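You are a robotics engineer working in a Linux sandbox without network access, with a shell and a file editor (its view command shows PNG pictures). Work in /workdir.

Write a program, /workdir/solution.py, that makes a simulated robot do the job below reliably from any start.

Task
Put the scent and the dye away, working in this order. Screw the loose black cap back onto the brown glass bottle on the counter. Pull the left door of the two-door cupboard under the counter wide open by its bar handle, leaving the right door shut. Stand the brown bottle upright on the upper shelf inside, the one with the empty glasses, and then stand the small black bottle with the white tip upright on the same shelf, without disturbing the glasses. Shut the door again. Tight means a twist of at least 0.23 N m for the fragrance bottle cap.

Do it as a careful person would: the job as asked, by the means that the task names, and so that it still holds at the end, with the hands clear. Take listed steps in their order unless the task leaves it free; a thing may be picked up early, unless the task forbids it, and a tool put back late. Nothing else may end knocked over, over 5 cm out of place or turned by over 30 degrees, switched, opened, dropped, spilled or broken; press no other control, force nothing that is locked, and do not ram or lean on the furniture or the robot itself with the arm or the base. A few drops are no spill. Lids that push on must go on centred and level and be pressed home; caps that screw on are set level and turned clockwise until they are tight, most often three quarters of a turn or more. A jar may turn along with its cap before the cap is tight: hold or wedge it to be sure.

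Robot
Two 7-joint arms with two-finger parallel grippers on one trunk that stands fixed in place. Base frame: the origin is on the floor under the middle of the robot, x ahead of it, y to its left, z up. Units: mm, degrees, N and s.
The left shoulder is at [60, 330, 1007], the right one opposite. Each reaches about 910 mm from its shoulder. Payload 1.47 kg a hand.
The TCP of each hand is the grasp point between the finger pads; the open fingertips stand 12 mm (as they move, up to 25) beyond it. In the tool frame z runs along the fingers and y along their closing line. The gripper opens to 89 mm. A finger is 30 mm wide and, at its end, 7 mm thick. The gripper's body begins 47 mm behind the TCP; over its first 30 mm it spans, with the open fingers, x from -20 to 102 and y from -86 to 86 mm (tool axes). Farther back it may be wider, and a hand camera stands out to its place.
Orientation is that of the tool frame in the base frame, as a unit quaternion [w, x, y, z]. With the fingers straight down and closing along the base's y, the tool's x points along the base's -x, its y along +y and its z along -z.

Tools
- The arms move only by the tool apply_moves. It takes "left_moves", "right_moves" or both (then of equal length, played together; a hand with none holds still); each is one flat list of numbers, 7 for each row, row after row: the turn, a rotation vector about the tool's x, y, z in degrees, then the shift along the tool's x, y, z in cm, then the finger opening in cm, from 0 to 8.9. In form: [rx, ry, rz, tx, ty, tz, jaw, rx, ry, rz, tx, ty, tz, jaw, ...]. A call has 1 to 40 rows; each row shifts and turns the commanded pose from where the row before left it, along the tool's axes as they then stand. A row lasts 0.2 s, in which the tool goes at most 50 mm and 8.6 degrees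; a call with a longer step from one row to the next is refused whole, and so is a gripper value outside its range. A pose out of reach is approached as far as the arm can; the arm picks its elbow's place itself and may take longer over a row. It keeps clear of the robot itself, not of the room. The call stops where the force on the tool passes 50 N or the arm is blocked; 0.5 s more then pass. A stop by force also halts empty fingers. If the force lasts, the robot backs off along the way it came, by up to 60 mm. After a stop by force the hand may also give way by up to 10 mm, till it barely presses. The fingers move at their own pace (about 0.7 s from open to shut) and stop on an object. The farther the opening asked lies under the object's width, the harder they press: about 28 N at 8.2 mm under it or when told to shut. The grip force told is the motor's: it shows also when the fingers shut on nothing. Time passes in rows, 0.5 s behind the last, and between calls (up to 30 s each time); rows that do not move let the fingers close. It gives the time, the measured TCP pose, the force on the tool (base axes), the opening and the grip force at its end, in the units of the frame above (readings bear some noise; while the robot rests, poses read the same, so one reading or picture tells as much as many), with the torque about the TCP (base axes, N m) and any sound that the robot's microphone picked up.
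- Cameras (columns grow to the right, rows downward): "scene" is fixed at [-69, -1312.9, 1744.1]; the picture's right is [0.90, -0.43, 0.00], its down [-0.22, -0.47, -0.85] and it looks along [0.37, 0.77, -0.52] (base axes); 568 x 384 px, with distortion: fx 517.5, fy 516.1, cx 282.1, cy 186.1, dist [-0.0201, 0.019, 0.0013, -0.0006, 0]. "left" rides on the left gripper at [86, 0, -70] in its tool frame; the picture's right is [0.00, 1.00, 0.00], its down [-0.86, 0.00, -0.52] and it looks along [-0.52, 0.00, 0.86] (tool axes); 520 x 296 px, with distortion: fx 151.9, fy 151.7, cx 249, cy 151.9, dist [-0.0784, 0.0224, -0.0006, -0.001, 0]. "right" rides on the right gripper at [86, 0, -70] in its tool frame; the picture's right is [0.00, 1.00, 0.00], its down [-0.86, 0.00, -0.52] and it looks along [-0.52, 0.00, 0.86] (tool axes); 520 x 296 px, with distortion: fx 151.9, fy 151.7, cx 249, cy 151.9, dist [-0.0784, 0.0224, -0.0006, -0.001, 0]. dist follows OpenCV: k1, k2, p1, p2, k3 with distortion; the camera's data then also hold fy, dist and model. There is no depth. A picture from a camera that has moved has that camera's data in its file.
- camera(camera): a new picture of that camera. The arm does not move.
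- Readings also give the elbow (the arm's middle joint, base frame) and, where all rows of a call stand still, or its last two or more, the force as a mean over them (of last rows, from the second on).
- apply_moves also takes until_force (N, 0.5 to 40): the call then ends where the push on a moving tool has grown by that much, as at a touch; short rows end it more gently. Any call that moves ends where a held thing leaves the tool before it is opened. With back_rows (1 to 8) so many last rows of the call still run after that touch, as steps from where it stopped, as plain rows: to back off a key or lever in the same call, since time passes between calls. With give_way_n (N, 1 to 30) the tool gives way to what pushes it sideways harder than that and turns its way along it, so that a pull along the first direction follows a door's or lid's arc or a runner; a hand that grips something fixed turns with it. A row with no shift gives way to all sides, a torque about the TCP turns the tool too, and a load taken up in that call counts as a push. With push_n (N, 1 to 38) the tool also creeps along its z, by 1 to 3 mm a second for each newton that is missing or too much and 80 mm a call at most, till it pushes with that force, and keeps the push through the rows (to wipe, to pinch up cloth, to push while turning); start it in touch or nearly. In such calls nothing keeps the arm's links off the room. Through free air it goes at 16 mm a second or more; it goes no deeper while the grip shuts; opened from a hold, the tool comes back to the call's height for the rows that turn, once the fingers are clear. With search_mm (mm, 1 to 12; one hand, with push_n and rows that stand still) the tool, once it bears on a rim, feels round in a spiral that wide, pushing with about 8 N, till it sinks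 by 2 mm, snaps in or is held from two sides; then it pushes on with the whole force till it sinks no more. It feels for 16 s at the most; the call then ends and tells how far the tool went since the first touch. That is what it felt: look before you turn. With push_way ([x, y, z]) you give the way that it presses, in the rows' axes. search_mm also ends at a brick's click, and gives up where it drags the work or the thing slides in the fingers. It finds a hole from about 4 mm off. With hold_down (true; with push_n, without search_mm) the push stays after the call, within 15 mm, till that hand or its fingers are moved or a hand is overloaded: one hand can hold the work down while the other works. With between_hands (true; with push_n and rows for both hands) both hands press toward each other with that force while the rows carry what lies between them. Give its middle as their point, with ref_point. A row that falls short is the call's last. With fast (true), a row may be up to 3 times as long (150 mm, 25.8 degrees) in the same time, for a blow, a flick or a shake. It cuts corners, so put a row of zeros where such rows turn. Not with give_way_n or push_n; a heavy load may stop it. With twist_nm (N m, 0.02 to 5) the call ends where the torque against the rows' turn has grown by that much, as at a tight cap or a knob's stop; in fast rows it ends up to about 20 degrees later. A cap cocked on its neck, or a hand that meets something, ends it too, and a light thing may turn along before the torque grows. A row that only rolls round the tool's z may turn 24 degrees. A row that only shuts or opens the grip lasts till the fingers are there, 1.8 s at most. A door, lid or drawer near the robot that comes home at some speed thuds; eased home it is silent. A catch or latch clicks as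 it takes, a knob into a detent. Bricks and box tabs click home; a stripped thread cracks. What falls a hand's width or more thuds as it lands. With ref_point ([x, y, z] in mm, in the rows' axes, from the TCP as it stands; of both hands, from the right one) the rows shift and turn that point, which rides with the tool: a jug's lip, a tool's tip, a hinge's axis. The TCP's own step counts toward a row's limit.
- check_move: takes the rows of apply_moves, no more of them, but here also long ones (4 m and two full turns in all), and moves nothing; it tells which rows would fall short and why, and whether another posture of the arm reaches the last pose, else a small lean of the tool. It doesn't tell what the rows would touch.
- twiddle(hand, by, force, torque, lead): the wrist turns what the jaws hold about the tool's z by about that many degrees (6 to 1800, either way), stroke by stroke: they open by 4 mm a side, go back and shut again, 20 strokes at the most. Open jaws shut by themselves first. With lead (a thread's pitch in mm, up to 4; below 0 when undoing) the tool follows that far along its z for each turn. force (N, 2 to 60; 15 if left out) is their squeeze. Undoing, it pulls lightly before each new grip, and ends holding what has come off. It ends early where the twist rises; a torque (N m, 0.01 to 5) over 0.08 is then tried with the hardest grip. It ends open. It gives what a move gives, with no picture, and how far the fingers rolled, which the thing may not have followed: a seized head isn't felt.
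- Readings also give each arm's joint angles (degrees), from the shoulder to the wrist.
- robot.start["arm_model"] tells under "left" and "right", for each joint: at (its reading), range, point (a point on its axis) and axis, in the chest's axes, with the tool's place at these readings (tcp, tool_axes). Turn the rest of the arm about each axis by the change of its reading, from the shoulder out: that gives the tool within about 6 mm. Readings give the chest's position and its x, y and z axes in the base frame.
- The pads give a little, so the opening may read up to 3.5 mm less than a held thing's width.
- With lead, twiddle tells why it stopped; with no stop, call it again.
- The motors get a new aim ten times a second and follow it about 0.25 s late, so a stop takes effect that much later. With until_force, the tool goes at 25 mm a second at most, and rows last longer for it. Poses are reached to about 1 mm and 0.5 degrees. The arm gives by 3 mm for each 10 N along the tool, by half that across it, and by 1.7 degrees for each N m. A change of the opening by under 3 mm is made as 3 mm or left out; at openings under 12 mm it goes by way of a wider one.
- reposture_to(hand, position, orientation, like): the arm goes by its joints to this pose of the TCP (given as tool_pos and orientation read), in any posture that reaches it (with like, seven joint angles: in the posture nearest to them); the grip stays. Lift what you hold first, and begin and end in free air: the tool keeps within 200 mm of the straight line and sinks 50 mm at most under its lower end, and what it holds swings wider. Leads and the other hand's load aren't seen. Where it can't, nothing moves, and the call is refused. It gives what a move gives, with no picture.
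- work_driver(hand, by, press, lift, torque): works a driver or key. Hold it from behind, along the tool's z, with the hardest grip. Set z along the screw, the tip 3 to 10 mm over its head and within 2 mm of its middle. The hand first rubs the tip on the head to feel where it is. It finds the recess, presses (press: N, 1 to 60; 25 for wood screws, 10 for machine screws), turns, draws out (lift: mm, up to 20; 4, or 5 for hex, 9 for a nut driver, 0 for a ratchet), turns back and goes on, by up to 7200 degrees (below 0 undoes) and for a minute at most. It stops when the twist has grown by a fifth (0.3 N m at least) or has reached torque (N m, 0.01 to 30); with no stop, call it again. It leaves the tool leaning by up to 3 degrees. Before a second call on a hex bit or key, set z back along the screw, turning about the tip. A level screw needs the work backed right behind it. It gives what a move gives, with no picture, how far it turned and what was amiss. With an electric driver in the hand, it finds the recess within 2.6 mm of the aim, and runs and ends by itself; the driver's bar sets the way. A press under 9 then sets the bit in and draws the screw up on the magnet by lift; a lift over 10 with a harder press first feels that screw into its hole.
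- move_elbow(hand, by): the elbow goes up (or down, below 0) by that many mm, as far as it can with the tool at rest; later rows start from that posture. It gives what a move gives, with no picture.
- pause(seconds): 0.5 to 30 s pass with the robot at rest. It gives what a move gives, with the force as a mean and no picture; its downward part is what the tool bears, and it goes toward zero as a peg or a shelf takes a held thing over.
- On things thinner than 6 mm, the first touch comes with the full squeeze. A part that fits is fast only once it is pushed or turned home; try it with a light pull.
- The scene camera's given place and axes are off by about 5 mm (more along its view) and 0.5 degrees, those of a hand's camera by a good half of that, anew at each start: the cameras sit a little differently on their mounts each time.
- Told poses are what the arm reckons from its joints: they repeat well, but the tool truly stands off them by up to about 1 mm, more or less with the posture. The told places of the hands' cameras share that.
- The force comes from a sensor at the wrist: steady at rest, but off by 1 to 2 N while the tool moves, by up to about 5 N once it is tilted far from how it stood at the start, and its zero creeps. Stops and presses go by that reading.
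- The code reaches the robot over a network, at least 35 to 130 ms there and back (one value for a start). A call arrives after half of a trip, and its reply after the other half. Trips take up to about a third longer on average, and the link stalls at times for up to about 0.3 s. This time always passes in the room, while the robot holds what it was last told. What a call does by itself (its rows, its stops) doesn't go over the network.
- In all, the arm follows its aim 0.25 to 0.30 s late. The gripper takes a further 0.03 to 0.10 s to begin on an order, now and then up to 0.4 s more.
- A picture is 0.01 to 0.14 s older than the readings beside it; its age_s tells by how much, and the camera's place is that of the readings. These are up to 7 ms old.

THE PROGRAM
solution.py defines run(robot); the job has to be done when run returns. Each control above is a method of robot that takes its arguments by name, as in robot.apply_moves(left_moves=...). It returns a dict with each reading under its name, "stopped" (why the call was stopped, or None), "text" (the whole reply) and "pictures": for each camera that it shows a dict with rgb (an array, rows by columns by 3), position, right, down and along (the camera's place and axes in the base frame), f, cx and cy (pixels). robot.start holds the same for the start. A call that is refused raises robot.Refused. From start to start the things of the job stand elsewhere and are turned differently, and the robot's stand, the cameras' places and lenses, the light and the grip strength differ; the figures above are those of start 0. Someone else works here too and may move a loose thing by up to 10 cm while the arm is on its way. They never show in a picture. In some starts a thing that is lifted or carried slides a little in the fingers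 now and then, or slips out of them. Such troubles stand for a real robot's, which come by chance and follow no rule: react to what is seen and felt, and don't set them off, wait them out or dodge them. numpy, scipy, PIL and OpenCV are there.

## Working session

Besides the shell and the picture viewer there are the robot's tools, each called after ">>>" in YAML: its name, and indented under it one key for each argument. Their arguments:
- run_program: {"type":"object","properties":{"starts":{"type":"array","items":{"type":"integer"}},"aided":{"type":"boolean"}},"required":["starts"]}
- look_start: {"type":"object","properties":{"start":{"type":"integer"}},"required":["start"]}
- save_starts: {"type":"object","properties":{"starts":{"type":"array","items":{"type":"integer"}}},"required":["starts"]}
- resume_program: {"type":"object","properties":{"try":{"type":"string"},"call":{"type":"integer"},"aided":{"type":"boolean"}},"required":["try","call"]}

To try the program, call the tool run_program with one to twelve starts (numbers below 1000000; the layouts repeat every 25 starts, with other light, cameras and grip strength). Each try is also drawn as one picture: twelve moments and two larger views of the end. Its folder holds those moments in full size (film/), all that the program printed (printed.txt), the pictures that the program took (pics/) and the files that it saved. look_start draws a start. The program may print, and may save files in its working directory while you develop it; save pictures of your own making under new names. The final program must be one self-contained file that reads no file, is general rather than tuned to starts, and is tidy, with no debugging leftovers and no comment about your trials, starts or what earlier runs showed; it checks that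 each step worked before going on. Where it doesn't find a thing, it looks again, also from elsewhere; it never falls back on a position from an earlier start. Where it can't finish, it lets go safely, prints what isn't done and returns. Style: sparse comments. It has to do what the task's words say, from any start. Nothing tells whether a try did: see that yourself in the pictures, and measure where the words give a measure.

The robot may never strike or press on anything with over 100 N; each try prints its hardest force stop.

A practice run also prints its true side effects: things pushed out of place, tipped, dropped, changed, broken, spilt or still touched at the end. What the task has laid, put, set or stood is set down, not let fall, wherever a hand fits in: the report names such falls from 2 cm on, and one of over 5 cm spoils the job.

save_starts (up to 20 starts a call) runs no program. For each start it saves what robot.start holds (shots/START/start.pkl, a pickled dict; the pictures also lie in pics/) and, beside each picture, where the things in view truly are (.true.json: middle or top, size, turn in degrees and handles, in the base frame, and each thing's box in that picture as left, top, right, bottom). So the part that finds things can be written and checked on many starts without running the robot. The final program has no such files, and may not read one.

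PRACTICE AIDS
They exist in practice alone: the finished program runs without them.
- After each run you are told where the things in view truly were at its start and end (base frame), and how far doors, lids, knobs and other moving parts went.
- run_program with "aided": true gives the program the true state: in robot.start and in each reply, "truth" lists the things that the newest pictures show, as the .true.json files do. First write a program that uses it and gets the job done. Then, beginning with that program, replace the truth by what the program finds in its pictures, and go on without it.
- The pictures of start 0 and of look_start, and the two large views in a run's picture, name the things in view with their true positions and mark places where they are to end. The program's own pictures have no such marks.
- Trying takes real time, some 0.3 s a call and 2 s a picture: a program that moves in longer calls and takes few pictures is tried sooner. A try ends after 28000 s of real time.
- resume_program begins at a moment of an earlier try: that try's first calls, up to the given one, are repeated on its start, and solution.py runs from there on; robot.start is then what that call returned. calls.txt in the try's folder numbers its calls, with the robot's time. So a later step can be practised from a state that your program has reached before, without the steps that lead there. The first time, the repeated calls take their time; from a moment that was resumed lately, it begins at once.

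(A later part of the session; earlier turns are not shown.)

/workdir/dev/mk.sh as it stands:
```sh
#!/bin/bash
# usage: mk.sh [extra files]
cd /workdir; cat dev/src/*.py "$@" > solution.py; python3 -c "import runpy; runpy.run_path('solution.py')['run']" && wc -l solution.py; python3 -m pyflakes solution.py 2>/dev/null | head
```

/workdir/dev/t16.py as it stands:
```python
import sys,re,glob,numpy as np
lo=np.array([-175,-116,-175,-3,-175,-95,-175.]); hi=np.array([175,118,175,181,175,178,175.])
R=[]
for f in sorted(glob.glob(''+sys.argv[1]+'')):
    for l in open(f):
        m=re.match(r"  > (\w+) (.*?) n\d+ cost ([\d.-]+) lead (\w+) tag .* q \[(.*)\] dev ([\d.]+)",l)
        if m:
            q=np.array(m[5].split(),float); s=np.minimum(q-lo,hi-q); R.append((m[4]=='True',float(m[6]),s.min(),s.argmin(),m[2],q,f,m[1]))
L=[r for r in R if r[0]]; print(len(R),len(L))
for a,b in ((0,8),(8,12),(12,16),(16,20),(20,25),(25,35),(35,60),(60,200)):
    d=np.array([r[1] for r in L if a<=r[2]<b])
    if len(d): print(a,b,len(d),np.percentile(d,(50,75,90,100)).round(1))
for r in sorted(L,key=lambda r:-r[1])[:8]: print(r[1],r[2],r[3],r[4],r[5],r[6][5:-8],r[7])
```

>>> run_program:
  starts: [23417,317,342,305,330,307,332,313,338,310,323,319]

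```text
start 23417: the program ran to its end; ended at 455 s after 209 calls; force stops 0; side effects: none; picture: runs/056_start23417/film.png
truly, at the start (base frame, mm): lemon fragrance bottle middle [468.0, -823.0, 960.0], turned 115.0 degrees; left wax counter cupboard door middle [508.0, -527.0, 510.0], turned to 0.0 degrees (shut 0.0, open 94.0); dye bottle middle [678.0, -636.0, 954.0], turned -135.0 degrees; fragrance bottle cap middle [417.0, -728.0, 919.0], turned -135.0 degrees
truly, at the end (base frame, mm): left wax counter cupboard door middle [508.0, -527.0, 510.0], turned to -0.0 degrees (shut 0.0, open 94.0)
truly, parts that move: left wax counter cupboard door turns from 0 (shut) to 94 (open) degrees: 0 at the start, 0 to 88 on the way, -0 at the end; right wax counter cupboard door turns from 0 (shut) to 94 (open) degrees: 0 at the start, 0 to 0 on the way, 0 at the end; second wax counter drawer slides from 0 (shut) to 475 (open) mm: 0 at the start, 0 to 0 on the way, 0 at the end; third wax counter drawer slides from 0 (shut) to 475 (open) mm: 0 at the start, 0 to 0 on the way, 0 at the end; top wax counter drawer slides from 0 (shut) to 475 (open) mm: 0 at the start, 0 to 0 on the way, 0 at the end
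Trouble: no way was found to set the dye down.
Done.

start 317: the program ran to its end; ended at 369 s after 178 calls; force stops 0; side effects: dye red tipped; picture: runs/056_start317/film.png
truly, at the start (base frame, mm): lemon fragrance bottle middle [468.0, -823.0, 960.0], turned 115.0 degrees; left wax counter cupboard door middle [508.0, -527.0, 510.0], turned to 0.0 degrees (shut 0.0, open 94.0); dye bottle middle [678.0, -636.0, 954.0], turned -135.0 degrees; fragrance bottle cap middle [417.0, -728.0, 919.0], turned -135.0 degrees
truly, at the end (base frame, mm): lemon fragrance bottle middle [466.0, -669.0, 569.0], turned -144.0 degrees; left wax counter cupboard door middle [508.0, -527.0, 510.0], turned to -0.0 degrees (shut 0.0, open 94.0); dye bottle middle [526.0, -670.0, 532.0], turned -171.0 degrees; fragrance bottle cap middle [466.0, -669.0, 615.0], turned -25.0 degrees; dropper cap middle [533.0, -704.0, 531.0], turned -171.0 degrees
truly, parts that move: left wax counter cupboard door turns from 0 (shut) to 94 (open) degrees: 0 at the start, 0 to 87.4 on the way, -0 at the end; right wax counter cupboard door turns from 0 (shut) to 94 (open) degrees: 0 at the start, 0 to 0 on the way, 0 at the end; top wax counter drawer slides from 0 (shut) to 475 (open) mm: 0 at the start, 0 to 0 on the way, 0 at the end
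Done.

start 342: the program ran to its end; ended at 470 s after 211 calls; force stops 0; side effects: none; picture: runs/056_start342/film.png
truly, at the start (base frame, mm): lemon fragrance bottle middle [468.0, -823.0, 960.0], turned 115.0 degrees; left wax counter cupboard door middle [508.0, -527.0, 510.0], turned to 0.0 degrees (shut 0.0, open 94.0); dye bottle middle [678.0, -636.0, 954.0], turned -135.0 degrees; fragrance bottle cap middle [417.0, -728.0, 919.0], turned -135.0 degrees
truly, at the end (base frame, mm): left wax counter cupboard door middle [508.0, -527.0, 510.0], turned to -0.0 degrees (shut 0.0, open 94.0)
truly, parts that move: left wax counter cupboard door turns from 0 (shut) to 94 (open) degrees: 0 at the start, 0 to 87.9 on the way, -0 at the end; right wax counter cupboard door turns from 0 (shut) to 94 (open) degrees: 0 at the start, 0 to 0 on the way, 0 at the end; second wax counter drawer slides from 0 (shut) to 475 (open) mm: 0 at the start, 0 to 0 on the way, 0 at the end; third wax counter drawer slides from 0 (shut) to 475 (open) mm: 0 at the start, 0 to 0 on the way, 0 at the end; top wax counter drawer slides from 0 (shut) to 475 (open) mm: 0 at the start, 0 to 0 on the way, 0 at the end
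Trouble: no way was found to set the bottle down.
Trouble: no way was found to set the bottle down.
Done.

start 305: the program ran to its end; ended at 408 s after 184 calls; force stops 0; side effects: none; picture: runs/056_start305/film.png
truly, at the start (base frame, mm): lemon fragrance bottle middle [794.0, 555.0, 960.0], turned 130.0 degrees; left wax counter cupboard door middle [598.0, 437.0, 510.0], turned to 0.0 degrees (shut 0.0, open 94.0); dye bottle middle [710.0, 611.0, 954.0], turned -45.0 degrees; dropper cap middle [710.0, 611.0, 989.0], turned -45.0 degrees
truly, at the end (base frame, mm): lemon fragrance bottle middle [589.0, 536.0, 569.0], turned 32.0 degrees; left wax counter cupboard door middle [598.0, 437.0, 510.0], turned to -0.0 degrees (shut 0.0, open 94.0); dye bottle middle [673.0, 453.0, 564.0], turned -72.0 degrees; fragrance bottle cap middle [589.0, 536.0, 615.0], turned -103.0 degrees; dropper cap middle [673.0, 453.0, 599.0], turned -72.0 degrees
truly, parts that move: left wax counter cupboard door turns from 0 (shut) to 94 (open) degrees: 0 at the start, 0 to 81.1 on the way, -0 at the end; top wax counter drawer slides from 0 (shut) to 475 (open) mm: 0 at the start, 0 to 0 on the way, 0 at the end; right wax counter cupboard door turns from 0 (shut) to 94 (open) degrees: 0 at the start, 0 to 0 on the way, 0 at the end; second wax counter drawer slides from 0 (shut) to 475 (open) mm: 0 at the start, 0 to 0 on the way, 0 at the end; third wax counter drawer slides from 0 (shut) to 475 (open) mm: 0 at the start, 0 to 0 on the way, 0 at the end
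Done.

start 330: the program ran to its end; ended at 424 s after 197 calls; force stops 0; side effects: none; picture: runs/056_start330/film.png
truly, at the start (base frame, mm): lemon fragrance bottle middle [794.0, 555.0, 960.0], turned 130.0 degrees; left wax counter cupboard door middle [598.0, 437.0, 510.0], turned to 0.0 degrees (shut 0.0, open 94.0); dye bottle middle [710.0, 611.0, 954.0], turned -45.0 degrees
truly, at the end (base frame, mm): lemon fragrance bottle middle [588.0, 538.0, 569.0], turned 46.0 degrees; left wax counter cupboard door middle [598.0, 437.0, 510.0], turned to -0.0 degrees (shut 0.0, open 94.0); dye bottle middle [673.0, 453.0, 564.0], turned -47.0 degrees; fragrance bottle cap middle [588.0, 538.0, 615.0], turned -60.0 degrees; dropper cap middle [673.0, 453.0, 599.0], turned -47.0 degrees
truly, parts that move: left wax counter cupboard door turns from 0 (shut) to 94 (open) degrees: 0 at the start, 0 to 81.7 on the way, -0 at the end; top wax counter drawer slides from 0 (shut) to 475 (open) mm: 0 at the start, 0 to 0 on the way, 0 at the end; right wax counter cupboard door turns from 0 (shut) to 94 (open) degrees: 0 at the start, 0 to 0 on the way, 0 at the end; second wax counter drawer slides from 0 (shut) to 475 (open) mm: 0 at the start, 0 to 0 on the way, 0 at the end; third wax counter drawer slides from 0 (shut) to 475 (open) mm: 0 at the start, 0 to 0 on the way, 0 at the end
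Done.

start 307: the program ran to its end; ended at 361 s after 166 calls; force stops 0; side effects: none; picture: runs/056_start307/film.png
truly, at the start (base frame, mm): lemon fragrance bottle middle [801.0, 54.0, 960.0], turned 74.0 degrees; left wax counter cupboard door middle [532.0, -13.0, 510.0], turned to 0.0 degrees (shut 0.0, open 94.0); dye bottle middle [610.0, 131.0, 954.0], turned -90.0 degrees; dropper cap middle [610.0, 131.0, 989.0], turned -90.0 degrees; fragrance bottle cap middle [610.0, -220.0, 919.0], turned -90.0 degrees
truly, at the end (base frame, mm): lemon fragrance bottle middle [600.0, 66.0, 569.0], turned 80.0 degrees; left wax counter cupboard door middle [532.0, -13.0, 510.0], turned to -0.0 degrees (shut 0.0, open 94.0); fragrance bottle cap middle [600.0, 66.0, 615.0], turned -35.0 degrees
truly, parts that move: left wax counter cupboard door turns from 0 (shut) to 94 (open) degrees: 0 at the start, 0 to 71 on the way, -0 at the end; top wax counter drawer slides from 0 (shut) to 475 (open) mm: 0 at the start, 0 to 0 on the way, 0 at the end; right wax counter cupboard door turns from 0 (shut) to 94 (open) degrees: 0 at the start, 0 to 0 on the way, 0 at the end; second wax counter drawer slides from 0 (shut) to 475 (open) mm: 0 at the start, 0 to 0 on the way, 0 at the end; third wax counter drawer slides from 0 (shut) to 475 (open) mm: 0 at the start, 0 to 0 on the way, 0 at the end
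Done.

start 332: the program ran to its end; ended at 491 s after 246 calls; force stops 0; side effects: none; picture: runs/056_start332/film.png
truly, at the start (base frame, mm): lemon fragrance bottle middle [801.0, 54.0, 960.0], turned 74.0 degrees; left wax counter cupboard door middle [532.0, -14.0, 510.0], turned to 0.0 degrees (shut 0.0, open 94.0); dye bottle middle [610.0, 131.0, 954.0], turned -90.0 degrees; dropper cap middle [610.0, 131.0, 989.0], turned -90.0 degrees
truly, at the end (base frame, mm): lemon fragrance bottle middle [627.0, 24.0, 569.0], turned 52.0 degrees; left wax counter cupboard door middle [532.0, -14.0, 510.0], turned to -0.0 degrees (shut 0.0, open 94.0); dye bottle middle [597.0, -95.0, 564.0], turned -80.0 degrees; fragrance bottle cap middle [627.0, 24.0, 615.0], turned -138.0 degrees; dropper cap middle [597.0, -95.0, 599.0], turned -80.0 degrees
truly, parts that move: left wax counter cupboard door turns from 0 (shut) to 94 (open) degrees: 0 at the start, 0 to 71 on the way, -0 at the end; top wax counter drawer slides from 0 (shut) to 475 (open) mm: 0 at the start, 0 to 0 on the way, 0 at the end; right wax counter cupboard door turns from 0 (shut) to 94 (open) degrees: 0 at the start, 0 to 0 on the way, 0 at the end; second wax counter drawer slides from 0 (shut) to 475 (open) mm: 0 at the start, 0 to 0 on the way, 0 at the end; third wax counter drawer slides from 0 (shut) to 475 (open) mm: 0 at the start, 0 to 0 on the way, 0 at the end
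Trouble: no way was found to the bottle.
Trouble: the right hand was stopped (stopped in row 5 (right hand): the held thing left the tool; the commanded pose is now the measured one).
Done.

start 313: the program ran to its end; ended at 338 s after 162 calls; force stops 0; side effects: none; picture: runs/056_start313/film.png
truly, at the start (base frame, mm): lemon fragrance bottle middle [662.0, -41.0, 960.0], turned 48.0 degrees; left wax counter cupboard door middle [532.0, -13.0, 510.0], turned to 0.0 degrees (shut 0.0, open 94.0); dye bottle middle [679.0, 30.0, 954.0], turned -90.0 degrees; fragrance bottle cap middle [610.0, -220.0, 919.0], turned -90.0 degrees; dropper cap middle [679.0, 30.0, 989.0], turned -90.0 degrees
truly, at the end (base frame, mm): lemon fragrance bottle middle [599.0, 64.0, 569.0], turned 127.0 degrees; left wax counter cupboard door middle [532.0, -13.0, 510.0], turned to -0.0 degrees (shut 0.0, open 94.0); dye bottle middle [599.0, -15.0, 564.0], turned -43.0 degrees; dropper cap middle [599.0, -15.0, 599.0], turned -43.0 degrees; fragrance bottle cap middle [599.0, 64.0, 615.0], turned -22.0 degrees
truly, parts that move: left wax counter cupboard door turns from 0 (shut) to 94 (open) degrees: 0 at the start, 0 to 71 on the way, -0 at the end; right wax counter cupboard door turns from 0 (shut) to 94 (open) degrees: 0 at the start, 0 to 0 on the way, 0 at the end; second wax counter drawer slides from 0 (shut) to 475 (open) mm: 0 at the start, 0 to 0 on the way, 0 at the end; third wax counter drawer slides from 0 (shut) to 475 (open) mm: 0 at the start, 0 to 0 on the way, 0 at the end; top wax counter drawer slides from 0 (shut) to 475 (open) mm: 0 at the start, 0 to 0 on the way, 0 at the end
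Done.

start 338: the program ran to its end; ended at 340 s after 165 calls; force stops 0; side effects: none; picture: runs/056_start338/film.png
truly, at the start (base frame, mm): lemon fragrance bottle middle [662.0, -41.0, 960.0], turned 48.0 degrees; left wax counter cupboard door middle [532.0, -13.0, 510.0], turned to 0.0 degrees (shut 0.0, open 94.0); dye bottle middle [679.0, 30.0, 954.0], turned -90.0 degrees; fragrance bottle cap middle [610.0, -220.0, 919.0], turned -90.0 degrees
truly, at the end (base frame, mm): lemon fragrance bottle middle [601.0, 62.0, 569.0], turned 132.0 degrees; left wax counter cupboard door middle [532.0, -13.0, 510.0], turned to -0.0 degrees (shut 0.0, open 94.0); dye bottle middle [602.0, -99.0, 564.0], turned -80.0 degrees; fragrance bottle cap middle [601.0, 62.0, 615.0], turned -16.0 degrees; dropper cap middle [602.0, -99.0, 599.0], turned -80.0 degrees
truly, parts that move: left wax counter cupboard door turns from 0 (shut) to 94 (open) degrees: 0 at the start, 0 to 71 on the way, -0 at the end; right wax counter cupboard door turns from 0 (shut) to 94 (open) degrees: 0 at the start, 0 to 0 on the way, 0 at the end; second wax counter drawer slides from 0 (shut) to 475 (open) mm: 0 at the start, 0 to 0 on the way, 0 at the end; third wax counter drawer slides from 0 (shut) to 475 (open) mm: 0 at the start, 0 to 0 on the way, 0 at the end; top wax counter drawer slides from 0 (shut) to 475 (open) mm: 0 at the start, 0 to 0 on the way, 0 at the end
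Done.

start 310: the program ran to its end; ended at 325 s after 149 calls; force stops 0; side effects: none; picture: runs/056_start310/film.png
truly, at the start (base frame, mm): lemon fragrance bottle middle [868.0, -14.0, 960.0], turned -36.0 degrees; left wax counter cupboard door middle [532.0, 86.0, 510.0], turned to 0.0 degrees (shut 0.0, open 94.0); dye bottle middle [610.0, 83.0, 954.0], turned -90.0 degrees; fragrance bottle cap middle [610.0, -120.0, 919.0], turned -90.0 degrees; dropper cap middle [610.0, 83.0, 989.0], turned -90.0 degrees
truly, at the end (base frame, mm): lemon fragrance bottle middle [595.0, 167.0, 569.0], turned 94.0 degrees; left wax counter cupboard door middle [532.0, 86.0, 510.0], turned to -0.0 degrees (shut 0.0, open 94.0); dye bottle middle [593.0, 6.0, 564.0], turned -84.0 degrees; fragrance bottle cap middle [595.0, 167.0, 615.0], turned 6.0 degrees; dropper cap middle [593.0, 6.0, 599.0], turned -84.0 degrees
truly, parts that move: left wax counter cupboard door turns from 0 (shut) to 94 (open) degrees: 0 at the start, 0 to 70.9 on the way, -0 at the end; right wax counter cupboard door turns from 0 (shut) to 94 (open) degrees: 0 at the start, 0 to 0 on the way, 0 at the end; second wax counter drawer slides from 0 (shut) to 475 (open) mm: 0 at the start, 0 to 0 on the way, 0 at the end; third wax counter drawer slides from 0 (shut) to 475 (open) mm: 0 at the start, 0 to 0 on the way, 0 at the end; top wax counter drawer slides from 0 (shut) to 475 (open) mm: 0 at the start, 0 to 0 on the way, 0 at the end
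Done.

start 323: the program ran to its end; ended at 336 s after 155 calls; force stops 0; side effects: none; picture: runs/056_start323/film.png
truly, at the start (base frame, mm): lemon fragrance bottle middle [855.0, -69.0, 960.0], turned 174.0 degrees; left wax counter cupboard door middle [532.0, 86.0, 510.0], turned to 0.0 degrees (shut 0.0, open 94.0); dye bottle middle [610.0, 86.0, 954.0], turned -90.0 degrees; fragrance bottle cap middle [610.0, -120.0, 919.0], turned -90.0 degrees; dropper cap middle [610.0, 86.0, 989.0], turned -90.0 degrees
truly, at the end (base frame, mm): lemon fragrance bottle middle [595.0, 163.0, 569.0], turned -60.0 degrees; left wax counter cupboard door middle [532.0, 86.0, 510.0], turned to -0.0 degrees (shut 0.0, open 94.0); dye bottle middle [626.0, 4.0, 564.0], turned -84.0 degrees; fragrance bottle cap middle [595.0, 163.0, 615.0], turned -13.0 degrees; dropper cap middle [626.0, 4.0, 599.0], turned -84.0 degrees
truly, parts that move: left wax counter cupboard door turns from 0 (shut) to 94 (open) degrees: 0 at the start, 0 to 71 on the way, -0 at the end; right wax counter cupboard door turns from 0 (shut) to 94 (open) degrees: 0 at the start, 0 to 0 on the way, 0 at the end; second wax counter drawer slides from 0 (shut) to 475 (open) mm: 0 at the start, 0 to 0 on the way, 0 at the end; third wax counter drawer slides from 0 (shut) to 475 (open) mm: 0 at the start, 0 to 0 on the way, 0 at the end; top wax counter drawer slides from 0 (shut) to 475 (open) mm: 0 at the start, 0 to 0 on the way, 0 at the end
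Done.

start 319: the program ran to its end; ended at 368 s after 166 calls; force stops 0; side effects: none; picture: runs/056_start319/film.png
truly, at the start (base frame, mm): lemon fragrance bottle middle [718.0, -239.0, 960.0], turned -177.0 degrees; left wax counter cupboard door middle [682.0, 36.0, 510.0], turned to 0.0 degrees (shut 0.0, open 94.0); dye bottle middle [760.0, 39.0, 954.0], turned -90.0 degrees
truly, at the end (base frame, mm): lemon fragrance bottle middle [749.0, -46.0, 569.0], turned -157.0 degrees; left wax counter cupboard door middle [682.0, 36.0, 510.0], turned to -0.0 degrees (shut 0.0, open 94.0); dye bottle middle [749.0, 33.0, 564.0], turned -69.0 degrees; dropper cap middle [749.0, 33.0, 599.0], turned -69.0 degrees
truly, parts that move: left wax counter cupboard door turns from 0 (shut) to 94 (open) degrees: 0 at the start, 0 to 87.3 on the way, -0 at the end; right wax counter cupboard door turns from 0 (shut) to 94 (open) degrees: 0 at the start, 0 to 0 on the way, 0 at the end
Done.
```

```bash
cd /workdir; dev/mk.sh; grep -E "leant|hardest press|blocked" runs/056*/log.txt | cut -c1-250 | head; sed -i "s#runs/0\[34\]\*/log.txt#'+sys.argv[1]+'#; s/^import re,glob/import sys,re,glob/; s/\[:40\]/[:8]/" dev/t16.py; python3 dev/t16.py 'runs/056*/log.txt'
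```

```text
2103 solution.py
runs/056_start317/log.txt:   #166 t338.9 apply_ r13 {'until_force': 4.0} p[515.1, -610.9, 587.5] F[0.4, -0.2, -0.5] T[0.0, 0.03, -0.04] w26.5/24 stopped in row 6 (right hand): the arm was blocked (forearm on somethi the right forearm leant on somethi
runs/056_start317/log.txt:   #168 t341.3 apply_ r1  p[515.8, -612.0, 586.9] F[0.1, 0.0, -0.3] T[-0.02, 0.02, -0.02] w58.5/0  hardest press of base, trunk or arm so far: 70 N stops so far: 1
runs/056_start317/log.txt:   #169 t342.6 apply_ r3  p[487.4, -556.6, 619.9] F[0.1, -0.2, -0.2] T[-0.01, 0.01, -0.01] w58.5/0  hardest press of base, trunk or arm so far: 70 N stops so far: 1
runs/056_start317/log.txt:   #171 t344.6 apply_ r4  p[448.6, -469.3, 617.6] F[0.2, 0.1, 0.0] T[0.0, 0.03, -0.03] w58.5/0  hardest press of base, trunk or arm so far: 70 N stops so far: 1
runs/056_start317/log.txt:   #172 t350.6 apply_ r11  p[456.2, -453.1, 968.7] F[0.5, -0.1, -0.2] T[-0.02, 0.03, -0.04] w0.0/19  hardest press of base, trunk or arm so far: 70 N stops so far: 1
runs/056_start317/log.txt:   #173 t353.7 apply_ r12  p[494.7, -345.2, 1027.0] F[0.4, -0.2, -0.3] T[0.01, 0.05, -0.03] w0.0/19  hardest press of base, trunk or arm so far: 70 N stops so far: 1
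runs/056_start317/log.txt:   #174 t357.2 apply_ r14  p[543.3, -216.6, 851.4] F[0.6, 0.1, 0.0] T[-0.01, 0.06, -0.05] w0.0/18  hardest press of base, trunk or arm so far: 70 N stops so far: 1
runs/056_start317/log.txt:   #175 t358.0 apply_ r1  p[542.4, -217.0, 850.6] F[0.4, 0.0, -0.3] T[-0.02, 0.08, -0.04] w0.0/19  hardest press of base, trunk or arm so far: 70 N stops so far: 1
runs/056_start317/log.txt:   #176 t365.9 apply_ r36  p[467.2, -502.7, 789.7] F[0.2, 0.1, -0.1] T[-0.01, 0.04, -0.03] w0.0/19  heard: click hardest press of base, trunk or arm so far: 70 N stops so far: 1
runs/056_start317/log.txt:   #177 t367.8 apply_ r11 {'until_force': 10.0} p[472.1, -513.2, 790.4] F[-0.8, 1.1, -0.4] T[-0.08, 0.01, -0.03] w0.0/19 stopped in row 6 (right hand): the force on the tool changed by as muc hardest press of base, trunk or 
222 198
0 8 7 [1.9 2.8 4.3 5.7]
8 12 5 [0.8 0.8 1.3 1.6]
12 16 3 [0.7 1.  1.3 1.4]
16 20 2 [1.4 1.6 1.8 1.9]
20 25 1 [2. 2. 2. 2.]
25 35 11 [0.4 0.6 0.9 4.5]
35 60 76 [1.  1.8 2.6 5.6]
60 200 93 [1.6 2.5 3.7 7.6]
7.6 71.0 6 to the dye [ 30.  36.  36.  74. -82.  88. 104.] 056_start313 right
7.4 63.0 3 to the bottle [ 52.  -0. -31. 118. -75.  51. 105.] 056_start319 right
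6.0 72.0 1 to the handle [ 39.  46.   5.  85. -21.   1.  17.] 056_start305 right
6.0 71.0 6 to the dye [ 32.  26.  36.  89. -82.  73. 104.] 056_start307 right
5.9 71.0 6 to the dye [ 26.  24.  31.  90. -79.  71. 104.] 056_start338 right
5.7 4.0 6 to set the bottle down [-142.  -66.  160.  140.  159.   99. -171.] 056_start332 right
5.6 57.0 6 to set the bottle down [  -2.    5.  -11.  123.   65.   63. -118.] 056_start323 right
4.7 86.0 3 to the cap [-70.  14.  26.  83.  -6.  84.  16.] 056_start317 right
```

```bash
cd /workdir; ls dev dev/src; wc -l dev/src/*.py; ls runs | tail -15
```

```text
dev:
a.png
b.png
base.py
cam.py
crop.py
dbg.py
e1.py
e10.py
e11.py
e12.py
e13.py
e14.py
e15.py
e16.py
e2.py
e3.py
e4.py
e5.py
e6.py
e7.py
e8.py
e9.py
ed.py
good_046.py
good_047.py
kin.py
kin0.py
list.py
looks.py
m0.png
m1.png
m2.png
mk.sh
mock.py
mont.py
moves.py
moves2.py
ns.py
off.py
outl.py
ov.py
shelf.py
spheres.py
src
src_v1
src_v2
src_v3
src_v3b
src_v4
src_v5
src_v6
summ.py
t.py
t10.py
t11.py
t12.py
t13.py
t14.py
t15.py
t16.py
t17.py
t18.py
t2.py
t3.py
t4.py
t5.py
t6.py
t7.py
t8.py
t9.py
x_move.py
x_self.py
x_tip.py

dev/src:
a_model.py
b_plan.py
c_body.py
d_sight.py
e_work.py
f_job.py
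   319 dev/src/a_model.py
   176 dev/src/b_plan.py
   100 dev/src/c_body.py
   412 dev/src/d_sight.py
   548 dev/src/e_work.py
   548 dev/src/f_job.py
  2103 total
053_start23417
054_start23417
055_start23417
056_start23417
056_start305
056_start307
056_start310
056_start313
056_start317
056_start319
056_start323
056_start330
056_start332
056_start338
056_start342
```

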